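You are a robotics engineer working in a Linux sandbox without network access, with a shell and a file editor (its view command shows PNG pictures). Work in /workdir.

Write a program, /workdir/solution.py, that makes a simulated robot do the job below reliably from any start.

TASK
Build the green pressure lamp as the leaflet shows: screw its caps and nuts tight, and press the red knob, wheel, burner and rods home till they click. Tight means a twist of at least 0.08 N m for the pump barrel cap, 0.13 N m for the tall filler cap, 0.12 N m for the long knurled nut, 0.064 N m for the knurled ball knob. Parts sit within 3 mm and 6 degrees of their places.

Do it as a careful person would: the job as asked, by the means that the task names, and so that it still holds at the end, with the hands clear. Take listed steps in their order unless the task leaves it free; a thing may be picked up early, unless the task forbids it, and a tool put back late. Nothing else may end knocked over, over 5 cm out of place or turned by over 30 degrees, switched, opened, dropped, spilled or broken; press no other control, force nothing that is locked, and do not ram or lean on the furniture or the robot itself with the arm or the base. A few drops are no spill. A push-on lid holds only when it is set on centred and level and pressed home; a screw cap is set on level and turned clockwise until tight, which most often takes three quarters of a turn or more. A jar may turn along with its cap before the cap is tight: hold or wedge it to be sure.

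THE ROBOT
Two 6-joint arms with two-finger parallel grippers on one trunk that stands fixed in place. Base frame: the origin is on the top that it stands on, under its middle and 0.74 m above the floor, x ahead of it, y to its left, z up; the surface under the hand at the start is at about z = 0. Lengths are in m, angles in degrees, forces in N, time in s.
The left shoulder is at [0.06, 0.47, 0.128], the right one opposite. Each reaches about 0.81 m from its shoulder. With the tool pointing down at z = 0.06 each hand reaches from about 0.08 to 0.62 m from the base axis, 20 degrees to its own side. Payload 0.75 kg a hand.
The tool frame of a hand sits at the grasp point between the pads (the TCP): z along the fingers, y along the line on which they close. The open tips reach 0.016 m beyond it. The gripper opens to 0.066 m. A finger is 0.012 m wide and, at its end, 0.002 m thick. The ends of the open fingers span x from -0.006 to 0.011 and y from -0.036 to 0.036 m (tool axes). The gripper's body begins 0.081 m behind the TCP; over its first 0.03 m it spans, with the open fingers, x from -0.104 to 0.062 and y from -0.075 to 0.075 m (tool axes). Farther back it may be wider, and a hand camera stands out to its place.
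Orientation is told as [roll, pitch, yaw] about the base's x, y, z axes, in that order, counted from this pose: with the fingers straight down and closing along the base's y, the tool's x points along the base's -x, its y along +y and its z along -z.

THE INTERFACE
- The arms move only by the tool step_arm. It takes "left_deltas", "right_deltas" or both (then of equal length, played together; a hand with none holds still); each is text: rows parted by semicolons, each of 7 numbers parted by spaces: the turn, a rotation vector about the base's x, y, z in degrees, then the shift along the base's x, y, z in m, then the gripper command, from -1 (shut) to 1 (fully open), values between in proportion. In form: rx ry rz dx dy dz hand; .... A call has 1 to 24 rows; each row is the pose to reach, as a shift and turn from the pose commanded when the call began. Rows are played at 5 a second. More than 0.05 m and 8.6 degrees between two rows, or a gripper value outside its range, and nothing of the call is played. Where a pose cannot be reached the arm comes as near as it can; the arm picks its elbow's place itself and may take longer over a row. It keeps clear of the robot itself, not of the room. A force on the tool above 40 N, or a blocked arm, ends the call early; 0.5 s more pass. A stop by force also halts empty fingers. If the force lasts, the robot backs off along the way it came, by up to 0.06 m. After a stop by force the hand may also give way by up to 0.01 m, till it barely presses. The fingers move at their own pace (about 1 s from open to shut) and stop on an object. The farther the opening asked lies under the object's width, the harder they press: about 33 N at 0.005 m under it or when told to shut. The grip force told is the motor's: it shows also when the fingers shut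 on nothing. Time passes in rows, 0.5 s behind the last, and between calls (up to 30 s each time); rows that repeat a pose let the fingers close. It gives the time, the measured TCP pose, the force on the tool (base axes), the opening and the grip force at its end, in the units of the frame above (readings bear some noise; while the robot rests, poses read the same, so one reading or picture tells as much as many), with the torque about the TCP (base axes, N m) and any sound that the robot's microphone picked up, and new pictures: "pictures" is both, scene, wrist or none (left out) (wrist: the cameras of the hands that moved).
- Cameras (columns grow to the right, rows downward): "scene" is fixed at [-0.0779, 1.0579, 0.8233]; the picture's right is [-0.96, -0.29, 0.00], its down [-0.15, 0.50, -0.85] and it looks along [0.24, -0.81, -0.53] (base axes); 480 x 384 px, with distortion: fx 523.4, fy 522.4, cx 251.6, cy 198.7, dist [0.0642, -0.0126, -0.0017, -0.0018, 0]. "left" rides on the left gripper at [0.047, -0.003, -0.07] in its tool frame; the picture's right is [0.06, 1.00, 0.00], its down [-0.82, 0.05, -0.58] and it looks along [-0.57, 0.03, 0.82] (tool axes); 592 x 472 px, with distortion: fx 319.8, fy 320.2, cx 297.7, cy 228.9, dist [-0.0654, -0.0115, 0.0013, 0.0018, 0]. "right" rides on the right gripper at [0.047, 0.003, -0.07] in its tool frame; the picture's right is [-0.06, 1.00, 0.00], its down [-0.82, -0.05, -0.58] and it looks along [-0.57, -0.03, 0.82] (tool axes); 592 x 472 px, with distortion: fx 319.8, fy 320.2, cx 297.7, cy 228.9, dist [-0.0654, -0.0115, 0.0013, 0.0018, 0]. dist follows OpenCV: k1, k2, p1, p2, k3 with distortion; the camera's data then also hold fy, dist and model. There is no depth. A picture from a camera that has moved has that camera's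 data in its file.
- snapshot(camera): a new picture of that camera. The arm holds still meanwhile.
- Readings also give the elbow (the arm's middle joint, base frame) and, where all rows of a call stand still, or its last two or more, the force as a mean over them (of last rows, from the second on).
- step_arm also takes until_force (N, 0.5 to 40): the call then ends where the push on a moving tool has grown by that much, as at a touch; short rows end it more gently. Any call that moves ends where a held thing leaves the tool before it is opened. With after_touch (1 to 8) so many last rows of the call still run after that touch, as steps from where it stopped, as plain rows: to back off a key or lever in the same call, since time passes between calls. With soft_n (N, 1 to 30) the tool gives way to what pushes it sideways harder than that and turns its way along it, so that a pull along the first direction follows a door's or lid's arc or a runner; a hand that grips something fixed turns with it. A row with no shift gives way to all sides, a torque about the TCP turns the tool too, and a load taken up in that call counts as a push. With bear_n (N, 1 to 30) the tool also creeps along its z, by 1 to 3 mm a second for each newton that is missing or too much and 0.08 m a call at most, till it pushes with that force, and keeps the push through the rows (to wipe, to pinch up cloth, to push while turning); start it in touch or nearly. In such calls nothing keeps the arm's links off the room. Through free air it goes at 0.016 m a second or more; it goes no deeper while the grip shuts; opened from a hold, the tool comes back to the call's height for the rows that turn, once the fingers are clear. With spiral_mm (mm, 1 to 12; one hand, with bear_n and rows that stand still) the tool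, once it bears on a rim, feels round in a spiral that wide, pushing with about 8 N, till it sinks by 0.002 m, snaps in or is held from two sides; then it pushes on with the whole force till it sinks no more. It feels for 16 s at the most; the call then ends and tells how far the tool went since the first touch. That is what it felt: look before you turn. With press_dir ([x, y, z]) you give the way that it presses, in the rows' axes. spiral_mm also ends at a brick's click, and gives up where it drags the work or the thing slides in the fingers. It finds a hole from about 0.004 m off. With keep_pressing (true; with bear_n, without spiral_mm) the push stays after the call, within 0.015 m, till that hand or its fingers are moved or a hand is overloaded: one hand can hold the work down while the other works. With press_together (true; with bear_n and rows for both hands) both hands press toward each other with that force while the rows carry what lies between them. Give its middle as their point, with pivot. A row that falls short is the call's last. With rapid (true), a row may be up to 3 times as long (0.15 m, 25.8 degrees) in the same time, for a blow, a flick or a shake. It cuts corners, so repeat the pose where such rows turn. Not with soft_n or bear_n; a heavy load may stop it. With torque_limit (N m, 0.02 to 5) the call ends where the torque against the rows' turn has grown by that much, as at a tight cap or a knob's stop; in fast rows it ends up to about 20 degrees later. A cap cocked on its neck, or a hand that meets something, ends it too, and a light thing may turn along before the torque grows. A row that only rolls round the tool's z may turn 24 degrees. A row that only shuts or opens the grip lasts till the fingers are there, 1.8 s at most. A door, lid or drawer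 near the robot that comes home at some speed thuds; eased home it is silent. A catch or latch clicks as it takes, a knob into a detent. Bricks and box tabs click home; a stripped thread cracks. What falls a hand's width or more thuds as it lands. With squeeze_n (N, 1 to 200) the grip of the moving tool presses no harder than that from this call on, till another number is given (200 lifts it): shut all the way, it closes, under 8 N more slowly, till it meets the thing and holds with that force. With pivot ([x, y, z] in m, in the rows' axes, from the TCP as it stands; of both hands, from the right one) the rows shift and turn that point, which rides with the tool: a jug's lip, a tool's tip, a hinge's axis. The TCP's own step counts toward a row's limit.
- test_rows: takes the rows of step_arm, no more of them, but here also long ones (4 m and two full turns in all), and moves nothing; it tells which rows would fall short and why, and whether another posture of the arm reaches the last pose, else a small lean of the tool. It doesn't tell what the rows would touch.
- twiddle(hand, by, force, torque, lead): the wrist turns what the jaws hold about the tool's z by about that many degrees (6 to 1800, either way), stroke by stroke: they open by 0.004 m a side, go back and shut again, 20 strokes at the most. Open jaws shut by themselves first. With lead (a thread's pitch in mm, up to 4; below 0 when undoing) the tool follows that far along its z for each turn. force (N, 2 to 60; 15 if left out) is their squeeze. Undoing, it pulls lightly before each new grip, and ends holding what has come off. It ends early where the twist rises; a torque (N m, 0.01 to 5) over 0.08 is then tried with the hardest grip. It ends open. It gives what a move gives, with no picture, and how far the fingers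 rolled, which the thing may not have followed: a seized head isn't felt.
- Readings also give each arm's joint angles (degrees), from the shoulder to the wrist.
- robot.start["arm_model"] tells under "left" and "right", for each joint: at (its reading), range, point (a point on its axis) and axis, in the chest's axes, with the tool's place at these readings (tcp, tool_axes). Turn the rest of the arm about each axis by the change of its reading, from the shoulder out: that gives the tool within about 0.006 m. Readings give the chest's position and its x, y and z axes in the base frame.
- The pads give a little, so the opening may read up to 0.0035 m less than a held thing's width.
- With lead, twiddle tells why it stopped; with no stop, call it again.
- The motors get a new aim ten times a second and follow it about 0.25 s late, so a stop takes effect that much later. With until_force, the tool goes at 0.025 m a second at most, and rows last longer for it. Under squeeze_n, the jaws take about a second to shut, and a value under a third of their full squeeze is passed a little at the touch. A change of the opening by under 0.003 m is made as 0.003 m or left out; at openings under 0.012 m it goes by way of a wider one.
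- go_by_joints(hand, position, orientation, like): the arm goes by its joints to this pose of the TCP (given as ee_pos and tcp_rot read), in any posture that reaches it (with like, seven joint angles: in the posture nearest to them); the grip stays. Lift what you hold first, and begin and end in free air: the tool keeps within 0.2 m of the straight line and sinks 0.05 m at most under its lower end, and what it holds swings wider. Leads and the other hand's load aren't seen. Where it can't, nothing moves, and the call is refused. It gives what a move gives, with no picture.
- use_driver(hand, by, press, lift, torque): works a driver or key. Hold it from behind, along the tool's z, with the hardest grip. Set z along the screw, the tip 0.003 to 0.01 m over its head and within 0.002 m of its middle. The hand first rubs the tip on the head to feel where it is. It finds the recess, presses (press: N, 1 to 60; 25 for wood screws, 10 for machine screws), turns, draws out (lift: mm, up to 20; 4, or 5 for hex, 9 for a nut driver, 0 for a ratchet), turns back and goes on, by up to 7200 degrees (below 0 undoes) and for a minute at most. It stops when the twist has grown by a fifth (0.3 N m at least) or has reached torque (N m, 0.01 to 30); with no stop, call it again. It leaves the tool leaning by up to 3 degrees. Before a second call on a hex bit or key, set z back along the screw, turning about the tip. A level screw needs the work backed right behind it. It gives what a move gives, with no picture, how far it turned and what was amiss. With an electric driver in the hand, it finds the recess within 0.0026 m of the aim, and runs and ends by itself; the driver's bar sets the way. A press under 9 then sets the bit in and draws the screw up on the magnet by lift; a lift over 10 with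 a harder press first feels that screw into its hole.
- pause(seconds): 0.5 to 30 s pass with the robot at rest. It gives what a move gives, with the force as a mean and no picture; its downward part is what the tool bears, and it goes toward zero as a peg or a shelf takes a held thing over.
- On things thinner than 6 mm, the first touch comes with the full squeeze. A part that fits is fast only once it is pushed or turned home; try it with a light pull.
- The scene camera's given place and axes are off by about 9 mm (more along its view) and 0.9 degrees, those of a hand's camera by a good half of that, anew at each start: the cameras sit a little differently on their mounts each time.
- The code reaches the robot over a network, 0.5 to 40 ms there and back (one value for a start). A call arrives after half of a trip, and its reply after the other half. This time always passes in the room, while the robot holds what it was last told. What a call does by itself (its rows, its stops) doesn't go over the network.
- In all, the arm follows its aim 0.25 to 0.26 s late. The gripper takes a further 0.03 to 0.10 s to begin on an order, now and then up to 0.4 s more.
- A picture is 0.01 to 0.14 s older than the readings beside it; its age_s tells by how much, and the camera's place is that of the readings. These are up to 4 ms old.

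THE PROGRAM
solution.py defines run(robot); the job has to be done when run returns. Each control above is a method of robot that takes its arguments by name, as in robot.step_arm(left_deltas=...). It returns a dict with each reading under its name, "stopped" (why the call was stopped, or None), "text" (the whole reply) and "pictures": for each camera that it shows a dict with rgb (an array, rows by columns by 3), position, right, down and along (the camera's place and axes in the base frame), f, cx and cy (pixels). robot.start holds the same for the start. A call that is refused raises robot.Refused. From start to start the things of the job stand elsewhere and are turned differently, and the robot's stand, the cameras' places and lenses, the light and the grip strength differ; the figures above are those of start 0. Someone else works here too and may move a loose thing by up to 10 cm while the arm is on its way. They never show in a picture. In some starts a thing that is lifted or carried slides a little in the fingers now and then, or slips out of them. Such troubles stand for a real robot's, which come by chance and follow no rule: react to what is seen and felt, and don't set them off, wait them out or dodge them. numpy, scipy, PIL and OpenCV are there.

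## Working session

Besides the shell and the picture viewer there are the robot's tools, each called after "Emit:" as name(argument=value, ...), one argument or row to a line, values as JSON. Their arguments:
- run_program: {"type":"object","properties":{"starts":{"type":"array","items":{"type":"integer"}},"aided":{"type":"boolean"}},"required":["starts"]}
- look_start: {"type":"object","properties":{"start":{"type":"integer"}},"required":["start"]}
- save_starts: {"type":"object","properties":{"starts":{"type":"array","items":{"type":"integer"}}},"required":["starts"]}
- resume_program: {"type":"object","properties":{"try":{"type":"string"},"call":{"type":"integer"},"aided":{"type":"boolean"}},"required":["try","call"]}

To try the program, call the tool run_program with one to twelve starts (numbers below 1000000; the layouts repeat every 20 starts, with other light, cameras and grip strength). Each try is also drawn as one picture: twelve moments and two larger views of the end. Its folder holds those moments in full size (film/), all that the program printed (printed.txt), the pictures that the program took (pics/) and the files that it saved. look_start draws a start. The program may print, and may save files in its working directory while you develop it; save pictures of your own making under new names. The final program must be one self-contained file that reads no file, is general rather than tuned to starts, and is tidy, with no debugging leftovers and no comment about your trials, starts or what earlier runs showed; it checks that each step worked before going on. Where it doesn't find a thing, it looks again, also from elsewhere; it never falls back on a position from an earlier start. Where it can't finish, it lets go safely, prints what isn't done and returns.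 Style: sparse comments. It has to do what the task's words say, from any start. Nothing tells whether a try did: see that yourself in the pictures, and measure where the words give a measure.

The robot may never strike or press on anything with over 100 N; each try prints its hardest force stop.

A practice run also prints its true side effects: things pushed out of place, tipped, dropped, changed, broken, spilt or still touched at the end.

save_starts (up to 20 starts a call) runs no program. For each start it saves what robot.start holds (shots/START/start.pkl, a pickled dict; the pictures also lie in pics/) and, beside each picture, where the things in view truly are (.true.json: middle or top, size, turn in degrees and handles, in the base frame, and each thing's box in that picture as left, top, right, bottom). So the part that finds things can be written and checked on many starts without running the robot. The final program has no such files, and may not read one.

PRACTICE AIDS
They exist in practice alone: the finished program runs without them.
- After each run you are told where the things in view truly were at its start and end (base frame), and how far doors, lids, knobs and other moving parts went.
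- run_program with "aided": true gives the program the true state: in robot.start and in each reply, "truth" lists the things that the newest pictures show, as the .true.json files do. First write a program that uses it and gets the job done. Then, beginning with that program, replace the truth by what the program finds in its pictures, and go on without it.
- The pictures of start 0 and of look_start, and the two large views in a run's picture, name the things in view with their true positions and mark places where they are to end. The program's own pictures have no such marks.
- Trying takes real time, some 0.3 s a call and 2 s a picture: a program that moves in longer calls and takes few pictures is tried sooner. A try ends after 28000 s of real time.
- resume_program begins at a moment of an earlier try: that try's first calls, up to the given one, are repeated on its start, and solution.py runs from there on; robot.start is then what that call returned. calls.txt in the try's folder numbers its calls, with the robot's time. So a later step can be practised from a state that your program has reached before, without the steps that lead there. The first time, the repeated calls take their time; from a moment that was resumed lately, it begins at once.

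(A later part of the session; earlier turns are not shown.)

```bash
cd /workdir/dev; cat p4_arm.py; cat p5_world.py
```

```text
# ---------------------------------------------------------------- arms (in axes at the shoulder)

UPPER, KINK, FORE, TOOL = np.hypot(0.0595, 0.3), np.arctan2(0.0595, 0.3), 0.3, 0.1998
LIMITS = np.array([(-74, -45, 28, -140, 20, -166), (74, 66, 168, 140, 121, 166)]) * DEG
OPEN = 0.066


def spins(axis, a):
    K = np.cross(np.eye(3), axis)
    return np.eye(3) + np.sin(a)[..., None, None] * K + (1 - np.cos(a))[..., None, None] * (K @ K)


def frames(t, R):
    T = np.zeros(np.broadcast_shapes(t.shape[:-1], R.shape[:-2]) + (4, 4))
    T[..., :3, :3], T[..., :3, 3], T[..., 3, 3] = R, t, 1
    return T


def chain(Q):
    """The tool's poses at the joint angles Q, with the joints' points and axes."""
    R, p, points, axes = np.eye(3), np.zeros(Q.shape[:-1] + (3,)), [], []
    links = [(0, 0, 0), (0.0595, 0, 0.3), (0, 0, FORE), (0, 0, 0), (0, 0, 0), (0, 0, TOOL)]
    for j, (axis, link) in enumerate(zip((Z, Y, Y, Z, Y, Z), links)):
        R = R @ spins(axis, Q[..., j])
        points.append(p)
        axes.append(R @ axis)
        p = p + R @ link
    return frames(p, R), np.stack(points, -2), np.stack(axes, -2)


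def jacobian(q):
    T, points, axes = chain(q)
    return T, np.c_[np.cross(axes, T[:3, 3] - points), axes].T


def angles(T):
    """The joint angles for tool poses, elbow up and wrist bent down; NaN out of reach."""
    w = T[..., :3, 3] - TOOL * T[..., :3, 2]
    far, slope = norm(w, axis=-1), np.arctan2(np.hypot(w[..., 0], w[..., 1]), w[..., 2])
    with np.errstate(invalid='ignore'):
        upper = slope - np.arccos((UPPER ** 2 + far ** 2 - FORE ** 2) / (2 * UPPER * far)) - KINK
        fore = slope + np.arccos((FORE ** 2 + far ** 2 - UPPER ** 2) / (2 * FORE * far))
    waist = np.arctan2(w[..., 1], w[..., 0])
    M = spins(Y, -fore) @ spins(Z, -waist) @ T[..., :3, :3]
    return np.stack([waist, upper, fore - upper, np.arctan2(M[..., 1, 2], M[..., 0, 2]),
                     np.arccos(M[..., 2, 2].clip(-1, 1)), np.arctan2(M[..., 2, 1], -M[..., 2, 0])], -1)


def loads(Q):
    """The lever of the hand's weight about each joint."""
    T, points, axes = chain(Q)
    return -np.cross(axes, (T[..., :3, 3] - 0.11 * T[..., :3, 2])[..., None, :] - points)[..., 2]


def read_pose(position, rpy):
    return frame(position, Rotation.from_euler('xyz', rpy, degrees=True).as_matrix() @ np.diag([-1.0, 1, -1]))


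class Arm:
    """One arm: its readings, what has been learnt of their errors, and its commands."""

    BASE, ZERO, SAG, MOUNT, DRIFT = (slice(k, k + 6) for k in range(0, 30, 6))
    WANDER = spread(0.35, 0.1)
    UNKNOWN = block_diag(spread([6, 3, 2], 0.4), np.diag([0.1, 0.8, 0.8, 3, 3, 3.5]) ** 2 * DEG ** 2,
                         np.diag([0.01, 0.6, 1.2, 2, 2, 0.01]) ** 2 * DEG ** 2, spread([6, 6, 9], 0.6), WANDER)

    def __init__(self, world, side, start):
        self.world, self.side, self.slot = world, side, None
        self.shoulder = np.array(start['arm_model'][side]['point'][1]) + np.round(start['chest position'], 3)
        self.signs = np.array([-1, 1, 1, -1, 1, -1]) if side == 'left' else np.ones(6)
        self.errors, self.wood = np.zeros(30), (4.78, 0.235, -0.415)
        self.q = self.other = None
        self.hand, self.held, self.sure = 1.0, None, False
        self.slack = np.zeros(6)
        self.friction = np.array([(0, 0, 0.14, 0), (0, -2.7, 0.3, 1.8), (-0.35, 0, 0.5, 0),
                                  (0, -3, 0.13, 0), (-0.1, 0, 0.22, 0), (0, 0, 0.2, 0)]) * DEG
        self.doubt = np.array([np.diag([0.1, 0.3, 0.08, 0.3]), np.diag([0.3, 1, 0.3, 0.7]), np.diag([0.4, 0.5, 0.2, 0.3]),
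                               *[np.diag([0.1, 1, 0.08, 0.3])] * 3]) ** 2 * DEG ** 2
        self.fingers = [Thing('finger', FINGERS[k], parent=self) for k in (-1, 1)]
        self.body, self.forearm = Thing('hand', HAND, parent=self), Thing('forearm', FOREARM)
        self.read(start)
        self.command = chain(self.q + self.lag(self.q)[0])[0]
        camera = start['pictures'][side]
        self.mount = inv(read_pose(start[side + '_ee_pos'], start[side + '_tcp_rot'])) @ frame(
            camera['position'], np.array([camera['right'], camera['down'], camera['along']]).T)
        self.mount[:3, :3] = rot(rotvec(self.mount[:3, :3]))

    def read(self, reply):
        q = np.array(reply[self.side + '_joint angles'])[[0, 1, 3, 4, 5, 6]] * self.signs * DEG
        self.reading = shifted(read_pose(reply[self.side + '_ee_pos'], reply[self.side + '_tcp_rot']), -self.shoulder)
        T, J = jacobian(q)
        weight = np.r_[np.full(3, 1 / (0.07 * MM)), np.full(3, 1 / (0.04 * DEG))]
        J, e = J * weight[:, None], gap(self.reading, T) * weight
        q = q + np.linalg.solve(J.T @ J + np.eye(6) / (0.04 * DEG) ** 2, J.T @ e)
        self.travel = 0 if self.q is None else norm(q - self.q)
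        self.q, self.opening = q, reply[self.side + '_opening']
        self.force, self.moment = (np.array(reply[self.side + key]) for key in ('_force', '_moment'))
        for thing, k in zip(self.fingers, (-1, 1)):
            thing.local = frame(k * Y * self.opening / 2)
        self.correct(self.errors, 0)

    def state(self):
        return self.errors

    def correct(self, state, d):
        self.errors = e = state + d
        self.base = nudge(frame(self.shoulder), e[self.BASE])
        self.load = loads(self.q)
        T, self.J = jacobian(self.q + e[self.ZERO] + e[self.SAG] * self.load)
        self.T = nudge(self.base @ T, e[self.DRIFT])

    def sway(self, n):
        A, L = np.zeros((6, n)), lever(self.T[:3, 3])
        J = L @ np.kron(np.eye(2), self.base[:3, :3]) @ self.J
        A[:, self.slot] = np.c_[lever(self.base[:3, 3]), J, J * self.load, np.zeros((6, 6)), L]
        return A

    def camera(self):
        return self.T @ nudge(self.mount, self.errors[self.MOUNT])

    def camera_sway(self, n):
        A = self.sway(n)
        A[:, self.slot][:, self.MOUNT] = carry(self.T) @ lever(self.mount[:3, 3])
        return A

    def posed(self, Q):
        """The tool's true poses and the joints' points at the readings Q."""
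        T, points, _ = chain(Q + self.errors[self.ZERO] + self.errors[self.SAG] * loads(Q))
        return self.base @ T, apply(self.base, points)

    def bulk(self, q, opening):
        """The fingers, hand and forearm at a posture, as things that hide others."""
        T, joints = self.posed(q)
        fingers = [thing.at(T @ frame(k * Y * opening / 2)) for thing, k in zip(self.fingers, (-1, 1))]
        return [*fingers, self.body.at(T), self.forearm.at(frame(joints[2], swing(Z, unit(joints[3] - joints[2]))))]

    def solve(self, T):
        """The readings at which the tool truly has the poses T."""
        drift = self.errors[self.DRIFT]
        Q = angles(inv(self.base) @ frames(T[..., :3, 3] - drift[:3], rot(-drift[3:]) @ T[..., :3, :3]))
        Q = Q - self.errors[self.ZERO]
        return Q - self.errors[self.SAG] * loads(Q - self.errors[self.SAG] * loads(Q))

    def lag(self, Q):
        """How far the joints hang behind their command, and how far friction holds them either way."""
        g = loads(Q)
        a, b, c, d = self.friction.T
        return a + b * g, np.maximum(c + d * np.abs(g), 0.05 * DEG)

    def learn(self, ways):
        lead = np.nan_to_num(angles(self.command) - self.q)
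        for j in np.flatnonzero(ways):
            h = np.array([1, self.load[j], ways[j], ways[j] * abs(self.load[j])])
            gain = self.doubt[j] @ h / (h @ self.doubt[j] @ h + (0.25 * DEG) ** 2)
            self.friction[j] += gain * np.clip(lead[j] - h @ self.friction[j], -0.7 * DEG, 0.7 * DEG)
            self.doubt[j] -= np.outer(gain, h @ self.doubt[j])

    def send(self, poses, **options):
        """Commands the poses, one a row or more. Returns whether the arm was let through."""
        poses = self.split(poses)
        for k in range(0, len(poses), 24):
            steps = [gap(T, self.command) for T in poses[k:k + 24]]
            rows = ['%.3f %.3f %.3f %.5f %.5f %.5f %.4f' % (*d[3:] / DEG, *d[:3], self.hand) for d in steps]
            reply = self.world.call('step_arm', **{self.side + '_deltas': '; '.join(rows)}, **options)
            self.command = poses[k:k + 24][-1]
            if reply['stopped'] or 'out of reach' in reply['text']:
                self.command, self.sure, self.slack = self.reading, False, np.zeros(6)
                return False
        return True

    def grip(self, opening, **options):
        self.hand = 2 * np.clip(opening / OPEN, 0, 1) - 1
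        self.send([self.command], **options)

    def follow(self, Q, stride=30 * MM, learn=False, pace=6.5 * DEG, **options):
        """Follows a joint path that begins where the arm is, leading each joint by its lag."""
        T = chain(Q)[0]
        turn = np.arccos(np.clip((np.einsum('nij,nij->n', T[1:, :3, :3], T[:-1, :3, :3]) - 1) / 2, -1, 1))
        cost = np.maximum(norm(np.diff(T[:, :3, 3], axis=0), axis=1) / stride, turn / pace)
        cost = np.r_[0, np.cumsum(np.maximum(cost, np.abs(np.diff(Q, axis=0)).max(1) / (9 * DEG)))]
        n = max(1, int(np.ceil(cost[-1])))
        marks = np.linspace(0, cost[-1], n + 1)
        if n > 2:
            marks = np.r_[0, marks[1] / 3, marks[1:-1], marks[-1] - marks[1] / 3, marks[-1]]
        Q = np.array([np.interp(marks, cost, column) for column in Q.T]).T
        middle, play = self.lag(Q)
        slack, stuck, run, aims = self.slack.copy(), Q[0].copy(), np.zeros(6), []
        bias = np.nan_to_num(angles(self.command) - self.q - middle[0] - slack * play[0])
        for k in range(1, len(Q)):
            moved = np.abs(Q[k] - stuck) > 0.04 * DEG
            way = np.where(moved, np.sign(Q[k] - stuck), slack)
            run = np.where(way == slack, run, 0) + (Q[k] - stuck) * moved
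            slack, stuck = way, np.where(moved, Q[k], stuck)
            aims.append(Q[k] + middle[k] + slack * play[k] + bias * np.exp(-(norm(Q[k] - Q[0]) / 0.25) ** 2))
        if not self.send(chain(np.array(aims))[0], **options):
            return False
        self.slack = slack
        if learn and self.sure and norm(Q[-1] - Q[0]) > 0.25:
            self.learn(np.where(np.abs(run) > 1.5 * DEG, slack, 0))
        return True

    def split(self, poses):
        """Puts in rows wherever a step would be too long."""
        out, last = [], self.command
        for T in poses:
            d = gap(T, last)
            rolls = norm(d[:3]) + norm(np.cross(d[3:], last[:3, 2])) < 1e-6
            n = int(max(norm(d[:3]) / 0.049, norm(d[3:]) / ((23 if rolls else 8.5) * DEG))) + 1
            out += [nudge(last, d * (k + 1) / n) for k in range(n)]
            last = T
        return out

    def anchor(self):
        """Makes the commanded pose known, by giving one outright."""
        q = self.q + self.lag(self.q)[0]
        T = shifted(chain(q)[0], self.shoulder)
        rpy = Rotation.from_matrix(T[:3, :3] @ np.diag([-1.0, 1, -1])).as_euler('xyz', degrees=True)
        try:
            self.world.call('go_by_joints', hand=self.side, position=T[:3, 3].tolist(), orientation=rpy.tolist(),
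                            like=np.insert(q * self.signs / DEG, 2, 0).tolist())
        except self.world.robot.Refused:
            return
        self.command, self.slack, self.sure = chain(q)[0], np.zeros(6), True


# ---------------------------------------------------------------- the filter

RANDOM = np.random.default_rng(1)


def explore(J, offsets, merit, S, reach):
    """The pose change that best matches the edges, by rounds of ever finer random trials."""
    k = RANDOM.permutation(len(J))[:260]
    J, s, inverse = J[k], np.arange(-reach - 4, reach + 5), np.linalg.inv(S)
    trials = RANDOM.normal(size=(150 * reach, len(S))) @ np.linalg.cholesky(S).T
    trials[0] = 0
    for width in np.geomspace(max(reach / 7, 1.5), 1.0, 3 + reach // 8):
        table = (merit[k, None] * np.exp(-0.5 * ((s[:, None] - offsets[k, None]) / width) ** 2)).max(2)
        table[:, [0, -1]] = table.mean(1, keepdims=True) / 2
        table = np.log(1 + table / (table.mean(1, keepdims=True) + 0.1))
        at = np.clip(trials @ J.T + reach + 4.5, 0, len(s) - 1).astype(int)
        score = table[np.arange(len(k)), at].sum(1) * min(0.5, 50 / len(k))
        score -= 0.5 * (trials @ inverse * trials).sum(1)
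        best = trials[np.argsort(-score)[:40]]
        scatter = np.linalg.cholesky(np.linalg.inv(4 * inverse + J.T @ J / len(k) / (0.6 * width) ** 2))
        trials = np.r_[best, np.repeat(best, 20, 0) + RANDOM.normal(size=(800, len(S))) @ scatter.T]
    return best[0]


def match(J, offsets, merit, S, z0, d):
    """Draws the change d to the nearest edges; z0 is how far the prior's middle lies behind."""
    for sigma in np.geomspace(1.4, 0.6, 7):
        w = merit * np.exp(-0.5 * ((offsets - (J @ d)[:, None]) / sigma) ** 2)
        w = w / (w.sum(1, keepdims=True) + 0.15)
        H = (J.T * w.sum(1)) @ J / (2 * sigma) ** 2
        pull = np.linalg.solve(np.eye(len(S)) + H @ S, J.T @ (w * offsets).sum(1) / (2 * sigma) ** 2 + H @ z0)
        d = S @ pull - z0
    return d, pull, H, w.sum(1)


class World:
    """Both arms' errors and all parts' poses, in one Kalman filter that is fed with edges."""

    def __init__(self, robot):
        self.robot, self.members, self.P, self.sounds = robot, [], np.zeros((0, 0)), []
        self.troubles = Trouble, robot.Refused, ValueError, np.linalg.LinAlgError
        self.last_seen, self.fixed, self.setbacks = {}, set(), 0
        self.arms = [Arm(self, side, robot.start) for side in ('left', 'right')]
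        self.left, self.right = self.arms
        self.left.other, self.right.other = self.right, self.left
        for arm in self.arms:
            arm.correct(arm.errors, np.r_[-0.335, 0.055, np.zeros(28)])
            self.enrol(arm, arm.UNKNOWN)
        self.loosen(50, 1.5)
        self.board = Thing('board', SHAPES['board'])
        self.kit = {name: Thing(name, SHAPES[name.rstrip(' 1234')]) for name in ('tank', *PARTS)}
        self.things = {'board': self.board}

    def call(self, control, **arguments):
        reply = self.listen(getattr(self.robot, control)(**arguments))
        for arm in self.arms:
            arm.read(reply)
            keep, k = np.exp(-arm.travel / 0.6), np.arange(len(self.P))[arm.slot][arm.DRIFT]
            self.P[k] *= keep
            self.P[:, k] *= keep
            self.P[np.ix_(k, k)] += (1 - keep ** 2) * arm.WANDER
            arm.correct(np.r_[arm.errors[:-6], keep * arm.errors[-6:]], 0)
        return reply

    def listen(self, reply):
        self.sounds += [line for line in reply['text'].splitlines() if line.startswith('heard')]
        return reply

    def clicked(self):
        return any(word in sound for sound in self.sounds for word in ('snap', 'click'))

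    def enrol(self, member, cov):
        member.slot = slice(len(self.P), len(self.P) + len(cov))
        self.members.append(member)
        self.P = block_diag(self.P, cov)

    def loosen(self, shift, turn):
        """Allows for the board having slid."""
        A = np.zeros((len(self.P), 6))
        for arm in self.arms:
            A[arm.slot][arm.BASE] = lever(-arm.base[:3, 3])
        self.P += A @ spread([shift, shift, 0], [0, 0, turn]) @ A.T

    def put(self, name, local, cov, parent=None):
        """Enters a part afresh."""
        thing = self.things[name] = self.kit[name]
        if thing.slot is None:
            self.enrol(thing, cov)
        thing.local, thing.parent = local, parent
        self.P[thing.slot], self.P[:, thing.slot] = 0, 0
        self.P[thing.slot, thing.slot] = cov
        return thing

    def lose(self, thing):
        thing.local, thing.parent = self.things.pop(thing.name).T, None
        self.last_seen[thing.name] = thing.T

    def update(self, H, miss, noise):
        gain = self.P @ H.T @ np.linalg.inv(H @ self.P @ H.T + noise)
        for member in self.members:
            member.correct(member.state(), (gain @ miss)[member.slot])
        self.P = self.P - gain @ H @ self.P

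    def blur(self, thing, cov):
        self.P[thing.slot, thing.slot] += cov

    def jostle(self, shift):
        """Allows for the tank having turned and slid between its cleats, and the board with it."""
        self.blur(self.things['tank'], spread([shift, shift, 0], [0, 0, shift]))
        self.loosen(0.3 * shift, 0.05 * shift)

    def save(self):
        return self.P.copy(), [member.state() for member in self.members]

    def load(self, saved):
        self.P = saved[0].copy()
        for member, state in zip(self.members, saved[1]):
            member.correct(state, np.zeros(len(self.P))[member.slot])

    def scene(self, eye):
        return [*self.things.values(), *self.left.fingers, *self.right.fingers, *eye.other.bulk(eye.other.q, 0)[2:]]

    def snap(self, arm):
        reply = self.listen(self.robot.snapshot(camera=arm.side))
        arm.view = view = View(reply['pictures'][arm.side], arm.camera(), arm.wood)
        view.arm, view.placed, arm.wood = arm, True, view.wood
        return view

    def register(self, view, things=None, need=0.43):
        """Fits the picture to what stands firm, with growing allowance for errors."""
        things = things or [t for t in self.things.values() if t.firm]
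        before = self.save()
        for doubt in (0, 0.1, 0.2, 0.4, 0.4, 0.7):
            self.P[view.arm.slot, view.arm.slot] += doubt ** 2 * view.arm.UNKNOWN
            self.loosen(20 * doubt, 2 * doubt)
            self.jostle(10 * doubt)
            bar = need + 0.1 * doubt if doubt else 0.85 * need
            if self.fit([view], things, bar) > bar:
                return True
            self.load(before)
        return False

    def fit(self, views, things, need=0.0, floor=spread(0.1, 0.1)):
        """Fits the things' edges to the pictures. Returns the share that matched; under need, nothing changes."""
        n, before = len(self.P), self.save()
        dx, share = np.zeros(n), 0.0
        for turn in range(4):
            blocks, A, seen = [], [], []
            for view in views:
                view.T, eye = view.arm.camera(), view.arm.camera_sway(n)
                edges = Edges(view, things, self.scene(view.arm), 6.0 if len(things) > 2 else 4.0)
                seen += [(view, edges)] * (len(edges.P) > 0)
                for i in np.unique(edges.owner):
                    P, g = edges.P[edges.owner == i], edges.push[edges.owner == i]
                    blocks.append(np.c_[g, np.cross(P - P.mean(0), g)])
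                    A.append(lever(-P.mean(0)) @ (things[i].sway(n) - eye))
            if sum(len(block) for block in blocks) < 12:
                share = 0.0
                break
            J, A = block_diag(*blocks), np.vstack(A)
            S, z0 = A @ self.P @ A.T + np.kron(np.eye(len(blocks)), floor), A @ dx
            if turn == 0:
                doubt = np.percentile(np.sqrt(((J @ S) * J).sum(1)), 90)
            reach = int(np.clip(2.5 * doubt + 2.5, 3, 45))
            offsets, merit = (np.vstack(v) for v in zip(*[crossings(*pair, reach, 3 if reach < 10 else 6) for pair in seen]))
            d = np.zeros(len(S))
            if doubt > 1.3:
                near = np.linalg.inv(np.linalg.inv(S) + (turn > 0) * J.T @ J / len(J) / (0.5 * doubt) ** 2)
                d = explore(J, offsets, merit, near, reach)
            d, pull, H, hits = match(J, offsets, merit, S, z0, d)
            dx, share = self.P @ A.T @ pull, hits.mean()
            for member, state in zip(self.members, before[1]):
                member.correct(state, dx[member.slot])
            doubt = min(doubt, np.percentile(np.abs(J @ d), 90)) / 4
            if doubt < 0.5:
                break
        if share <= need:
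            self.load(before)
        else:
            K = self.P @ A.T
            self.P = self.P - K @ np.linalg.solve(np.eye(len(S)) + H @ S, H @ K.T)
            self.P = (self.P + self.P.T) / 2
        for view in views:
            view.T, other = view.arm.camera(), view.arm.other
            view.hands = view.arm.bulk(view.arm.q, view.arm.opening)[:2] + other.bulk(other.q, other.opening)
        self.count = [len(edges.P) for _, edges in seen]  #D
        return share
```

```bash
cd /workdir/dev; cat p9_grasp.py; cat p7_plan.py
```

```text
# ---------------------------------------------------------------- the leaflet (millimetres and degrees)

class Place:
    """A pose in the frame of a host. A part gets there from above, through gates: at each, a height on its own axis
    (the mouth) meets a point of another thing. A turn by period makes no difference (0: no turn does)."""

    def __init__(self, host, local, gates, period=0):
        self.host, self.local, self.period = host, local, period
        self.gates = [(mouth * MM, guide, np.array(point) * MM) for mouth, guide, point in gates]

    def pose(self, world, part=None):
        """The place in the board's frame, turned as nearly as may be like the part."""
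        T = world.things[self.host].T @ self.local
        if part is None:
            return T
        R = T[:3, :3].T @ swing(part.T[:3, 2], T[:3, 2]) @ part.T[:3, :3]
        yaw = np.arctan2(R[1, 0], R[0, 0]) / DEG
        return T @ spot(0, 0, 0, self.period * round(yaw / self.period) if self.period else yaw)

    def heights(self, world):
        """How far above the place the part meets each gate."""
        level = self.pose(world)[2, 3]
        return [apply(world.things[guide].T, point)[2] - mouth - level for mouth, guide, point in self.gates]

    def lift(self, world):
        return max(self.heights(world)) + 18 * MM


class Grip:
    """The fingers close on width, radius away from the part's axis, and reach down to the height low."""

    def __init__(self, width, low, radius=0.0):
        self.width, self.low, self.radius = width * MM, low * MM, radius * MM

    def holds(self, arm):
        return max(0.93 * self.width - 3.7 * MM, 0.8 * MM) < arm.opening < self.width + 3 * MM


class Step:
    """One part: where on the tank it is set down, and how much deeper it then goes: screwed to a twist,
    pressed with the fingers on a ledge, or by its own weight."""

    def __init__(self, name, at, gates, grip, period=0, deeper=0.0, twist=0.0, ledge=None):
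        self.name, self.place, self.grip = name, Place('tank', spot(*at), gates, period), grip
        self.deeper, self.twist, self.ledge = deeper * MM, twist, ledge
        self.falls = bool(deeper and not twist and not ledge)

    def offset(self, world):
        """How far the part is from its final place: sideways, upward and in angle."""
        part = world.things[self.name]
        d = gap(part.T, self.place.pose(world, part))
        return norm(d[:2]), d[2] + self.deeper, norm(d[3:])

    def rests(self, world):
        """Whether the part is set down in its place."""
        aside, height, angle = self.offset(world)
        return aside < 3 * MM and -3 * MM < height < 2.5 * MM + self.deeper * (not self.falls) and angle < 7 * DEG

    def settle(self, world, height):
        """Keeps what is thought of the part within the play of its place, up to a height above its final one."""
        part, play = world.things[self.name], np.r_[np.full(3, 1.2 * MM), np.full(3, 2 * DEG)]
        seat = inv(part.parent.T) @ shifted(self.place.pose(world, part), -self.deeper * Z)
        part.local, part.firm = nudge(seat, gap(part.local, seat).clip(-play, play + np.r_[height * Z, 0 * Z])), True


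PUMP, FILLER, VALVE, FEED, MIDDLE = (0, -58), (0, 58), (-58, 0), (-27, 0), (0, 0)
PISTON, JET, STEM = ('plunger', (0, 0, 64.6)), ('generator', (0, 0, 82)), ('burner', (0, 0, 156.7))
STEPS = [
    Step('plunger', (*PUMP, 28.2), [(0, 'tank', (*PUMP, 76))], Grip(5.9, 52)),
    Step('pump cap', (*PUMP, 72.7), [(0, *PISTON), (11, *PISTON), (0, 'tank', (*PUMP, 76))], Grip(27, 3.5),
         deeper=4.9, twist=0.08),
    Step('knob', (*PUMP, 87.6), [(0, *PISTON)], Grip(19.6, 3.5), deeper=1.5, ledge=Grip(0, 18.5)),
    Step('strainer', (*FILLER, 67), [(0, 'tank', (*FILLER, 79.7))], Grip(20.9, 14.5)),
    Step('wheel', (*VALVE, 78), [(0, 'tank', (*VALVE, 84))], Grip(28.3, 3.5), deeper=1.8, ledge=Grip(0, 16.8)),
    Step('filler cap', (*FILLER, 74), [(0, 'strainer', (0, 0, 20.1)), (0, 'tank', (*FILLER, 79.7))], Grip(29, 8),
         deeper=4.8, twist=0.13),
    Step('collar', (*MIDDLE, 64), [(0, 'tank', (*MIDDLE, 126)), (0, 'tank', (*MIDDLE, 92))], Grip(1.9, 32, 39.1)),
    Step('plate', (*MIDDLE, 110.2), [(0, 'tank', (*MIDDLE, 126))], Grip(2.3, 3.8, 51.8), period=360),
    Step('baffle', (*MIDDLE, 113), [(0, 'tank', (*MIDDLE, 126))], Grip(25.7, 3.8), period=360),
    Step('generator', (*FEED, 116.2), [(0, 'tank', (*FEED, 126))], Grip(5.7, 52)),
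    Step('nut', (*FEED, 120), [(0, *JET), (26, *JET), (0, 'tank', (*FEED, 129))], Grip(20.6, 13),
         deeper=5.2, twist=0.12),
    Step('burner', (*MIDDLE, 115.3), [(0, 'tank', (*MIDDLE, 123.1))], Grip(5.9, 103), period=360,
         deeper=1.7, ledge=Grip(5.9, 100)),
    *[Step(f'rod {k + 1}', (*at, 114), [(0, 'plate', (*at, 12.8))], Grip(5.9, 66), deeper=1.5, ledge=Grip(4.7, 88))
      for k, at in enumerate(BOSSES)],
    Step('globe', (*MIDDLE, 112.6), [(0, *STEM), (0, 'plate', (0, 0, 105)), (0, 'plate', (0, 0, 8.5))],
         Grip(2.6, 84, 47.8)),
    Step('ring', (*MIDDLE, 209), [(0, *STEM), (0, 'globe', (0, 0, 99))], Grip(2.1, 4, 51.8), period=90, deeper=11.7),
    Step('hood', (*MIDDLE, 205.5), [(0, *STEM), (46, *STEM)], Grip(58, 37)),
    Step('ball', (*MIDDLE, 265.6), [(0, *STEM)], Grip(25, 5), deeper=6.1, twist=0.064),
]
ROD_RACKS = [spot(*at, 12) for at in (*ROD_RACK, (-10, -255))]
RACKS = {'plunger': [HOMES['plunger']], 'burner': [HOMES['burner']], 'generator': [HOMES['generator']],
         **{f'rod {k + 1}': ROD_RACKS for k in range(4)}}
ANCHORS = np.array([(-70, -240, 0), (-70, 160, 0), (-180, -110, 0)]) * MM


def stations(world, part, lying):
    """Free places where a part can be put down, to be taken afresh."""
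    others = [t for t in world.things.values() if t is not part]
    if part.name in RACKS and not lying:
        places = [Place('board', T, [(0, 'board', (*T[:2, 3] / MM, 26))]) for T in RACKS[part.name]]
        if part.name.startswith('rod'):
            places += [step.place for step in STEPS if step.name.startswith('rod') and step.name != part.name]
        return [place for place in places if all(norm(t.T[:3, 3] - place.pose(world)[:3, 3]) > 12 * MM for t in others)]
    turns = [rot(Z * yaw * DEG) @ rot(Y * 90 * DEG) for yaw in range(0, 360, 45)] if lying else [np.eye(3)]
    cloud = (part.cloud - part.middle) @ turns[0].T
    clutter = cKDTree(np.vstack([apply(t.T, t.cloud)[:, :2] for t in others]))
    places = []
    for anchor in ANCHORS:
        spots = anchor + square(60, 10)
        room = clutter.query(spots[:, :2])[0] - norm(cloud[:, :2], axis=1).max()
        k = np.argmax(np.minimum(room, 30 * MM) - 0.15 * norm(spots - anchor, axis=1))
        for R in turns if room[k] > 8 * MM else ():
            T = frame(spots[k] + (floor(spots[k]) - cloud[:, 2].min()) * Z - R @ part.middle, R)
            places.append(Place('board', T, [(0, 'board', T[:3, 3] / MM + 6 * Z)]))
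    return places


# ---------------------------------------------------------------- choosing grasps

LEANS, TURNS = np.arange(-170, 181, 10) * DEG, np.arange(24) * 15 * DEG
PAD, AXLE = np.array([2.5, 0, 9.8]) * MM, np.array([0.5, 0, 9.8]) * MM
DEPTH, TIP, PLAY = 5.5 * MM, 5.1 * MM, 4 * MM


def grasps(grip, pad=PAD):
    """The tool's poses in the part's frame, by lean, wall and turn."""
    lean, wall, turn = np.meshgrid(LEANS, (-1, 1) if grip.radius else (0,), TURNS, indexing='ij')
    R = spins(Z, turn) @ spins(Y, np.pi - lean)
    height = grip.low + np.maximum(DEPTH * np.cos(lean) + TIP * np.abs(np.sin(lean)), 3 * MM)
    return frames(height[..., None] * Z + wall[..., None] * grip.radius * R[..., 1] - R @ pad, R)


def rate(room, T, rise, opening):
    """The cost of each tool pose, reached from rise above it; infinite where it cannot be had. Also gives the postures."""
    shape, T = T.shape[:-2], T.reshape(-1, 4, 4)
    Q = np.array([room.arm.solve(frames(T[:, :3, 3] + h * Z, T[:, :3, :3])) for h in levels(rise)])
    cost = strain(Q).max(0) + (np.arccos(-T[:, 2, 2].clip(-1, 1)) / (45 * DEG)) ** 2 + 3 * T[:, 2, 1] ** 2
    cost[(T[:, 2, 2] > -0.15) | (np.abs(T[:, 2, 1]) > 0.6) | ~(np.ptp(Q, axis=0).max(1) < 70 * DEG)] = np.inf
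    tightest = np.full(len(T), 1.0)
    for postures in Q:
        k = np.flatnonzero(np.isfinite(cost) & (tightest > 1.2 * MM))
        tightest[k] = np.minimum(tightest[k], room.margins(postures[k], opening))
    cost += np.where(tightest > 1.2 * MM, 4 * np.exp(-np.abs(tightest) / (3 * MM)), np.inf)
    cost += RANDOM.random(len(cost)) * min(room.arm.world.setbacks, 3)
    return cost.reshape(shape), Q[0].reshape(*shape, 6)


def levels(rise):
    return np.linspace(0, rise, 3 + int(rise / 0.06))


def column(arm, T, rise):
    """The postures on the way up from a tool pose."""
    return list(arm.solve(np.array([shifted(T, h * Z) for h in levels(rise)])))


def headroom(grip, part):
    """How far the hand has to rise to be clear of the part."""
    return max(0.035, apply(part.T, part.cloud)[:, 2].max() - apply(part.T, Z * grip.low)[2] + 0.018)


def reaches(arm, grip, part, pad=PAD):
    """The costs and postures of all grasps of a part where it is."""
    room = Room(arm, [arm.other], [part, arm.world.board])
    return rate(room, part.T @ grasps(grip, pad), headroom(grip, part), grip.width + 2 * PLAY)


def sweeps(cost, Q):
    """For each grasp of a cap: the cost of the best clockwise stroke that begins with it, and its angle."""
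    worst, best, angle = cost, np.full(cost.shape, np.inf), np.zeros(cost.shape)
    for n in range(1, 13):
        smooth = np.abs(np.roll(Q, n, -2) - np.roll(Q, n - 1, -2)).max(-1) < 40 * DEG
        worst = np.maximum(worst, np.where(smooth, np.roll(cost, n, -1), np.inf))
        better = worst + 12 / n < best
        best, angle = np.where(better, worst + 12 / n, best), np.where(better, n * 15 * DEG, angle)
    return best, angle


class Plan:
    """The one of the grasps G that serves best both to take a part and to put it at a place."""

    def __init__(self, arm, grip, part, place, G, picks):
        world = arm.world
        self.arm, self.place, self.lift, target = arm, place, place.lift(world), place.pose(world)
        T = target @ G
        T[~np.isfinite(picks).any(-1)] = np.nan
        room = Room(arm, [arm.other, part], [part.at(target)] * (part is not arm.held) + [world.board])
        puts, Q = rate(room, T, self.lift, grip.width + 1.5 * PLAY)
        link = np.where((np.subtract.outer(np.arange(24), np.arange(24)) * 15) % (place.period or 15), np.inf, 0)
        total = picks[..., None] + puts[..., None, :] + link
        lean, wall, first, second = np.unravel_index(total.argmin(), total.shape)
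        self.cost, self.grasp = total.min(), G[lean, wall, first]
        self.target = T[lean, wall, second] @ inv(self.grasp)
        self.text = '%s to %s %s cost %.1f = %.1f + %.1f lean %.0f turn %.0f>%.0f %s' % (arm.side, place.host, pose(place.local), self.cost, picks[lean, wall, first], puts[lean, wall, second], LEANS[lean] / DEG, first * 15, second * 15, (Q[lean, wall, second] / DEG).round())  #D


def plans(world, grip, part, places):
    """The feasible ways to get the part to one of the places, the cheapest first."""
    found = []
    for arm in world.arms if places else ():
        if part is arm.held:
            G = frames(np.zeros(3), spins(Z, TURNS))[None, None] @ inv(part.local)
            picks = np.where(TURNS, np.inf, 0)[None, None]
        elif part is not arm.other.held:
            G, picks = grasps(grip), reaches(arm, grip, part)[0]
        if part is not arm.other.held and np.isfinite(picks).any():
            found += [Plan(arm, grip, part, place, G, picks) for place in places]
    return sorted((plan for plan in found if np.isfinite(plan.cost)), key=lambda plan: plan.cost)


def choose(world, step, direct=True):
    """The plan that takes the part to its place or, where no good grasp serves for that, to a station on the way."""
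    part = world.things[step.name]
    found = plans(world, step.grip, part, [step.place] * direct)[:1]
    for lying, good in ((False, 7), (True, 12))[:2 - (part.name == 'burner')]:
        if any(plan.cost < good for plan in found):
            break
        for plan in plans(world, step.grip, part, stations(world, part, lying)):
            if any(other.cost < max(good, plan.cost + 3) for other in found):
                break
            world.things[step.name] = ghost = part.at(plan.target)
            onward = plans(world, step.grip, ghost, [step.place])
            world.things[step.name] = part
            plan.cost += 1 + (onward[0].cost if onward else 50)
            found.append(plan)
    if not found:
        raise Trouble(f'no grasp serves for the {step.name}')
    say('  plan', step.name, min(found, key=lambda plan: plan.cost).text, 'total %.1f' % min(plan.cost for plan in found))  #D
    return min(found, key=lambda plan: plan.cost)


def watch(arm, part, poses, grasp, opening, postures):
    """Brings the idle arm to where it best sees the part, held at the poses, clear of the other arm's postures."""
    worker, stages = arm.other, []

    def insight(eye, q, ghost, hiding):
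        view = copy.copy(eye.view)
        view.T = eye.posed(q)[0] @ eye.mount
        edges = Edges(view, [ghost], hiding, 6.0)
        J = np.c_[edges.push, np.cross(edges.P - ghost.T[:3, 3], edges.push)]
        return J.T @ J * 15 / (len(J) + 40)

    def doubt(q):
        fingers = arm.bulk(q, OPEN)[:2]
        variances = [np.diag(np.linalg.inv(known + insight(arm, q, ghost, scene + fingers)))
                     for ghost, scene, known in stages]
        return np.average(np.sqrt(variances) @ np.r_[np.array([1, 1, 0.4]) / MM, np.array([0.4, 0.4, 0]) / DEG],
                          weights=weights)

    for T in poses:
        ghost, q = part.at(T), worker.solve(T @ grasp)
        scene = [t for t in arm.world.things.values() if t is not part] + [ghost] + worker.bulk(q, opening)
        stages.append((ghost, scene, np.linalg.inv(spread(2, 4)) + 0.1 * insight(worker, q, ghost, scene[:-2])))
    weights = (3, 1)[:len(poses)]
    target = np.average([apply(T, 0.7 * part.middle) for T in poses], 0, weights)
    room, tried = Room(arm, postures=postures), []
    for distances in ((0.14, 0.18, 0.24, 0.33), (0.4, 0.48)):
        Q, _, far, roll = sights(arm, target, np.array(distances) + part.sizes.max() / 2, (14, 26, 38, 52))
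        cost = 0.1 * np.abs(roll) + 0.3 * strain(Q) + 0.1 * norm((Q - arm.q) * STRAIN, axis=1)
        order = np.argsort(cost + 3 * far + RANDOM.random(len(Q)))[:900]
        for k in np.array_split(order, len(order) // 30 + 1):
            if len(tried) < 50:
                tried += [(cost[i] + doubt(Q[i]), i) for i in k[room.margins(Q[k], OPEN) > WIDE + 8 * MM]]
        if tried:
            say('  watch', len(tried), 'best %.2f' % min(tried)[0], 'own %.2f' % cost[min(tried)[1]], 'far %.2f' % far[min(tried)[1]])  #D
            return travel(arm, Q[min(tried)[1]], OPEN)
    say('  watch PARKED')  #D
    park(arm)


# ---------------------------------------------------------------- planning

LEAFLET = np.array([(0.255 + 0.65 * z, y, z) for y in np.arange(-0.2, 0.221, 0.03) for z in np.arange(0, 0.25, 0.03)])
HAND_CLOUD = np.vstack([hull.cloud(15 * MM) for hull in HAND])
STRAIN = np.array([1.0, 1.0, 0.8, 0.5, 0.4, 0.25])
REST = np.array([-20, -15, 75, 0, 105, 0]) * DEG
WIDE = 15 * MM


def floor(P):
    """The height of the board, of the table, or of the clutter that may lie at the board's ends."""
    x, y = P[..., 0], np.abs(P[..., 1])
    return np.where(y > 0.45, 0.08, np.where((np.abs(x - 0.03) < 0.162) & (y < 0.413), BOARD_TOP * MM, 0))


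def strain(Q):
    """How near the joints are to their limits, from 0 upward; infinite beyond them."""
    room = np.nan_to_num(np.minimum(Q - LIMITS[0], LIMITS[1] - Q), nan=-1)
    stretch = 5 * np.exp(-np.abs(Q[..., 2] - LIMITS[0, 2]) / (13 * DEG))
    return np.where(room.min(-1) > 0, np.exp(-np.abs(room) / (10 * DEG)).sum(-1) + stretch, np.inf)


def between(A, B, pitch=4 * MM):
    """Poses along the straight line from A to B."""
    d = gap(B, A)
    return np.array([nudge(A, d * s) for s in np.linspace(0, 1, 2 + int(max(norm(d[:3]), 0.1 * norm(d[3:])) / pitch))])


class Room:
    """What one arm has to keep clear of, as points with radii."""

    def __init__(self, arm, skip=(), close=(), postures=()):
        """The things in close may be come near to; postures are those that the other arm is going to take."""
        self.arm, other = arm, arm.other
        foot = apply(arm.base, -arm.shoulder)
        groups = [(LEAFLET, 0.02), (np.linspace(foot, foot + 0.7 * Z, 24), 0.055)]
        groups += [(apply(a.base, np.linspace(-0.1 * Z, 0 * Z, 6)), 0.082) for a in (arm, other)]
        groups += [(apply(t.T, t.cloud), 0) for t in arm.world.things.values() if t not in (*skip, *close, arm.held)]
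        for q in [other.q] * (other not in skip) + [q for q in postures if np.isfinite(q).all()]:
            T, joints = other.posed(q)
            groups += [(apply(T, HAND_CLOUD), 0.01), *[(apply(T @ t.local, t.cloud[::2]), 0.003) for t in other.fingers],
                       (np.linspace(joints[1:3], joints[2:4], 12).reshape(-1, 3), 0.055)]
        self.strict = sum(len(points) for points, _ in groups)
        groups += [(apply(t.T, t.cloud), 0) for t in close]
        self.points = np.vstack([points for points, _ in groups]).astype(np.float32)
        self.radii = np.concatenate([np.full(len(points), radius) for points, radius in groups])
        self.tree = cKDTree(self.points)

    def margins(self, Q, opening, load=None):
        """How far the hand and its load (points in the tool's axes) stay clear at each posture."""
        margins = np.full(len(Q), -1.0)
        valid = np.flatnonzero(np.isfinite(strain(Q)))
        for k in np.array_split(valid, len(valid) // 24 + 1) if len(valid) else ():
            margins[k] = self.measure(*self.arm.posed(Q[k]), opening, load)
        return margins

    def measure(self, T, joints, opening, load):
        t, R = T[:, None, :3, 3], T[:, :3, :3]
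        corners = np.vstack([h.corners for h in HAND] +
                            [h.corners + side * Y * opening / 2 for side in (-1, 1) for h in FINGERS[side]])
        corners = corners @ R.swapaxes(1, 2) + t
        out = corners[..., 2] - floor(corners)
        out[:, -32:] += 4 * MM * (out[:, -32:] > 1.2 * MM) * (self.strict < len(self.points))
        out = np.minimum(out.min(1), 0.04)
        out = np.minimum.reduce([out, joints[:, 2, 1] + 0.53, joints[:, 3, 2] - 0.07, 0.21 - joints[:, 3, 0]])
        near = np.flatnonzero(((self.points > corners.min((0, 1)) - 0.08) & (self.points < corners.max((0, 1)) + 0.08)).all(1))
        local = (self.points[near] - t.astype(np.float32)) @ R.astype(np.float32)
        local[..., 1] = np.abs(local[..., 1])
        pose, k = np.nonzero((np.abs(local + np.float32([0.02, 0, 0.11])) < np.float32([0.15, 0.13, 0.17])).all(2))
        p, k = local[pose, k], near[k]
        far = np.minimum.reduce([(hull.planes[:, :3] @ (p - shift).T + hull.planes[:, 3:]).max(0) - spare
                                 for hulls, shift, spare in ((HAND, 0, 3 * MM), (FINGERS[1], Y * opening / 2, 0))
                                 for hull in hulls]) - self.radii[k]
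        np.minimum.at(out, pose, far + 5 * MM * (k >= self.strict) * (far > 0.7 * MM))
        links = np.linspace(joints[:, 2], joints[:, 3], 6, axis=1)
        groups = [(links, 0.045)] + ([] if load is None else [(load @ R.swapaxes(1, 2) + t, 0)])
        for points, radius in groups:
            far, k = self.tree.query(points, distance_upper_bound=radius + 0.05)
            far = np.minimum(far - self.radii[k % len(self.radii)], points[..., 2] - floor(points))
            out = np.minimum(out, far.min(1) - radius)
        return out

    def route(self, goal, opening):
        """A clear joint path from where the arm is: two random trees grow until they meet, then corners are cut."""
        arm = self.arm
        load = None if arm.held is None else apply(arm.held.local, arm.held.outline)
        ends = np.array([arm.q.clip(LIMITS[0] + 1e-3, LIMITS[1] - 1e-3), goal])
        tight, tips = self.margins(ends, opening, load), arm.posed(ends)[0][:, :3, 3]

        def leg(a, b):
            """The straight way from a toward b, as far as it is clear; near the ends it may be as tight as they are."""
            Q = np.linspace(a, b, 2 + int(norm((b - a) * [0.7, 0.7, 0.5, 0.3, 0.3, 0.12]) / 0.008))
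            away = norm(arm.posed(Q)[0][:, None, :3, 3] - tips, axis=2)
            need = np.minimum((tight - 1.5 * MM + 0.2 * np.maximum(away - 2 * tight, 0)).min(1), WIDE)
            for k in range(1, len(Q), 12):
                blocked = np.flatnonzero(self.margins(Q[k:k + 12], opening, load) < need[k:k + 12])
                if len(blocked):
                    return Q[:max(k + blocked[0] - 1, 1)]
            return Q

        def grow(tree, target):
            branch = min(tree, key=lambda branch: norm((branch[-1] - target) * STRAIN))
            tree.append(np.r_[branch, leg(branch[-1], target)[1:]])
            return tree[-1][-1]

        trees = [[q[None]] for q in ends]
        for n, target in enumerate([goal, *self.samples(ends, 500)]):
            target = grow(trees[n % 2], target)
            if np.allclose(grow(trees[1 - n % 2], target), target):
                break
        else:
            raise Trouble(f'the {arm.side} arm finds no clear way')
        path = np.r_[trees[0][-1], trees[1][-1][-2::-1]]
        for _ in range(40 * (n > 0)):
            i, j = np.sort(RANDOM.integers(-5, len(path) + 5, 2).clip(0, len(path) - 1))
            cut = leg(path[i], path[j])
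            if np.allclose(cut[-1], path[j]) and len(cut) <= j - i:
                path = np.r_[path[:i], cut, path[j + 1:]]
        return path

    def samples(self, ends, count):
        """Random postures between and round the ends, ever more widely strewn."""
        wild = np.linspace(0.4, 1.5, count)[:, None]
        Q = ends[0] + RANDOM.uniform(-0.5, 1.5, (count, 1)).clip(0, 1) * (ends[1] - ends[0])
        T = self.arm.posed(Q)[0]
        T[:, :3, 3] += wild * (RANDOM.normal((0, 0, 0.1), 0.08, (count, 3)) - 0.05 * T[:, :3, 2])
        moved = self.arm.solve(T)
        Q = Q + wild * RANDOM.normal([0, -20, -5, 0, 0, 0], [20, 15, 15, 8, 15, 15], Q.shape) * DEG
        Q = np.where(np.isfinite(strain(moved))[:, None] & (RANDOM.random((count, 1)) < 0.7), moved, Q)
        return Q[np.isfinite(strain(Q))]


def travel(arm, goal, opening=None):
    """Goes to a posture through free air."""
    path = Room(arm).route(goal, max(arm.opening, opening or 0))
    path[0] = arm.q
    if opening is not None:
        arm.hand = 2 * opening / OPEN - 1
    if not arm.follow(path, 30 * MM if arm.held is None else 24 * MM, True):
        raise Trouble(f'the {arm.side} arm was stopped on its way')
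    if not arm.sure and Room(arm).margins(arm.q[None], arm.opening)[0] > 12 * MM:
        arm.anchor()


def park(arm):
    travel(arm, REST * [1 if arm.side == 'left' else -1, 1, 1, 1, 1, 1], OPEN)


def line(arm, goal, stride=15 * MM):
    """Moves the tool straight to a pose."""
    Q = arm.solve(between(arm.T, goal))
    if not np.isfinite(Q).all() or np.abs(np.diff(Q, axis=0)).max() > 20 * DEG:
        raise Trouble(f'the {arm.side} arm cannot reach that far')
    if not arm.follow(Q - Q[0] + arm.q, stride):
        raise Trouble(f'the {arm.side} arm was stopped')


def withdraw(arm):
    """Draws the open hand out from between the parts, upward or back along the fingers."""
    room, back, choices = Room(arm), -arm.T[:3, 2], []
    for way, length in itertools.product((Z, unit(Z + back), back), (0.03, 0.045, 0.06, 0.08)):
        goal = shifted(arm.T, way * length)
        margins = room.margins(arm.solve(between(arm.T, goal)), arm.opening)
        choices.append((min(margins[-1], WIDE) + 5 * min(margins.min() - margins[0], 0) - 0.03 * length, goal))
    line(arm, max(choices, key=lambda choice: choice[0])[1])


def creep(arm, goal, point):
    """One small move to the goal, minding most where a point of the tool gets to, and sparing joints that would
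    have to turn back. Returns whether there was anything to gain."""
    weight = 1 / np.r_[0.15 * MM, 0.15 * MM, 0.5 * MM, 0.4 * DEG, 0.4 * DEG, 0.4 * DEG]
    e = weight * gap(goal @ frame(point), arm.T @ frame(point))
    J = weight[:, None] * lever(-arm.T[:3, :3] @ point) @ np.kron(np.eye(2), arm.base[:3, :3]) @ arm.J
    least, best = e @ e - 3, None
    for free in np.array(list(itertools.product((0, 1), repeat=6))[1:]):
        dq = np.linalg.solve((J * free).T @ (J * free) + np.eye(6) / DEG ** 2, (J * free).T @ e)
        cost = norm(J @ dq - e) ** 2 + free @ ((np.sign(dq) != arm.slack) * [2, 30, 15, 2, 3, 1] + 0.2)
        if cost < least:
            least, best = cost, dq
    say('     creep', e / weight / np.r_[[MM] * 3, [DEG] * 3], None if best is None else best / DEG, arm.slack, arm.force)  #D
    if best is not None and not arm.follow(np.array([arm.q, arm.q + best]), 4 * MM):
        raise Trouble(f'the {arm.side} arm was stopped')
    return best is not None


def above(arm, goal, point):
    return apply(arm.T, point)[2] - apply(goal, point)[2]


def steer(arm, goal, point, steps=4, spare=1.2 * MM):
    """Creeps to the goal; the tool may stay under it by spare."""
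    for _ in range(steps):
        height = above(arm, goal, point)
        if not creep(arm, shifted(goal, np.clip(height, -spare, 0) * Z), point):
            break


def lower(arm, goal, point):
    """Creeps down the upright line to the goal, or until the tool meets something; returns how far it fell short."""
    calm = max(arm.force[2], 3.0)
    for _ in range(60):
        height = above(arm, goal, point)
        stride = min(height, 2.5 * MM) if height < 9 * MM else min(height - 6.5 * MM, 10 * MM)
        if height < 0.7 * MM or not creep(arm, shifted(goal, (height - stride) * Z), point):
            break
        if height - above(arm, goal, point) > 0.7 * stride:
            calm = min(max(arm.force[2], 2.0), calm + 1.5)
        if arm.force[2] > calm + 6:
            break
    return above(arm, goal, point)


def sights(arm, target, distances, slopes):
    """Postures from which the camera sees the target clear of the fingers, with each one's line of sight."""
    grid = itertools.product(np.arange(0, 360, 15.0), slopes, (0, -35, 35, -70, 70, -110, 110), distances)
    way, slope, roll, far = (np.array(list(grid)) * [DEG, DEG, DEG, 1]).T
    V = spins(Z, way) @ spins(Y, np.pi / 2 + slope)
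    R = V @ spins(Z, roll) @ rot(Y * 17 * DEG)
    Q = arm.solve(frames(target - far[:, None] * V[:, :, 2] - R @ arm.mount[:3, 3], R))
    k = np.isfinite(strain(Q))
    return Q[k], V[k, :, 2], far[k], roll[k]


def visit(arm, Q, cost, suits=None):
    """Goes to the cheapest of the postures Q that is clear and suits."""
    room = Room(arm)
    order = np.argsort(cost + 0.6 * strain(Q) + 0.15 * norm((Q - arm.q) * STRAIN, axis=1))[:1200]
    for k in np.array_split(order, len(order) // 24 + 1):
        for i in k[room.margins(Q[k], OPEN) > WIDE + 8 * MM]:
            if suits is None or suits(i):
                return travel(arm, Q[i], OPEN)
    raise Trouble(f'the {arm.side} arm finds no place to look from')


def aim(arm, target, way, slope, far):
    """Points the camera at the target, as nearly as it can along that heading and slope (degrees)."""
    Q, lines, distance, roll = sights(arm, target, far * np.array([0.85, 1, 1.2]), slope + np.array([-24, -12, 0, 10]))
    wish = heading(way * DEG) * np.cos(slope * DEG) - Z * np.sin(slope * DEG)
    visit(arm, Q, 2 * norm(lines - wish, axis=1) + 2 * np.abs(distance / far - 1) + 0.3 * np.abs(roll))
```

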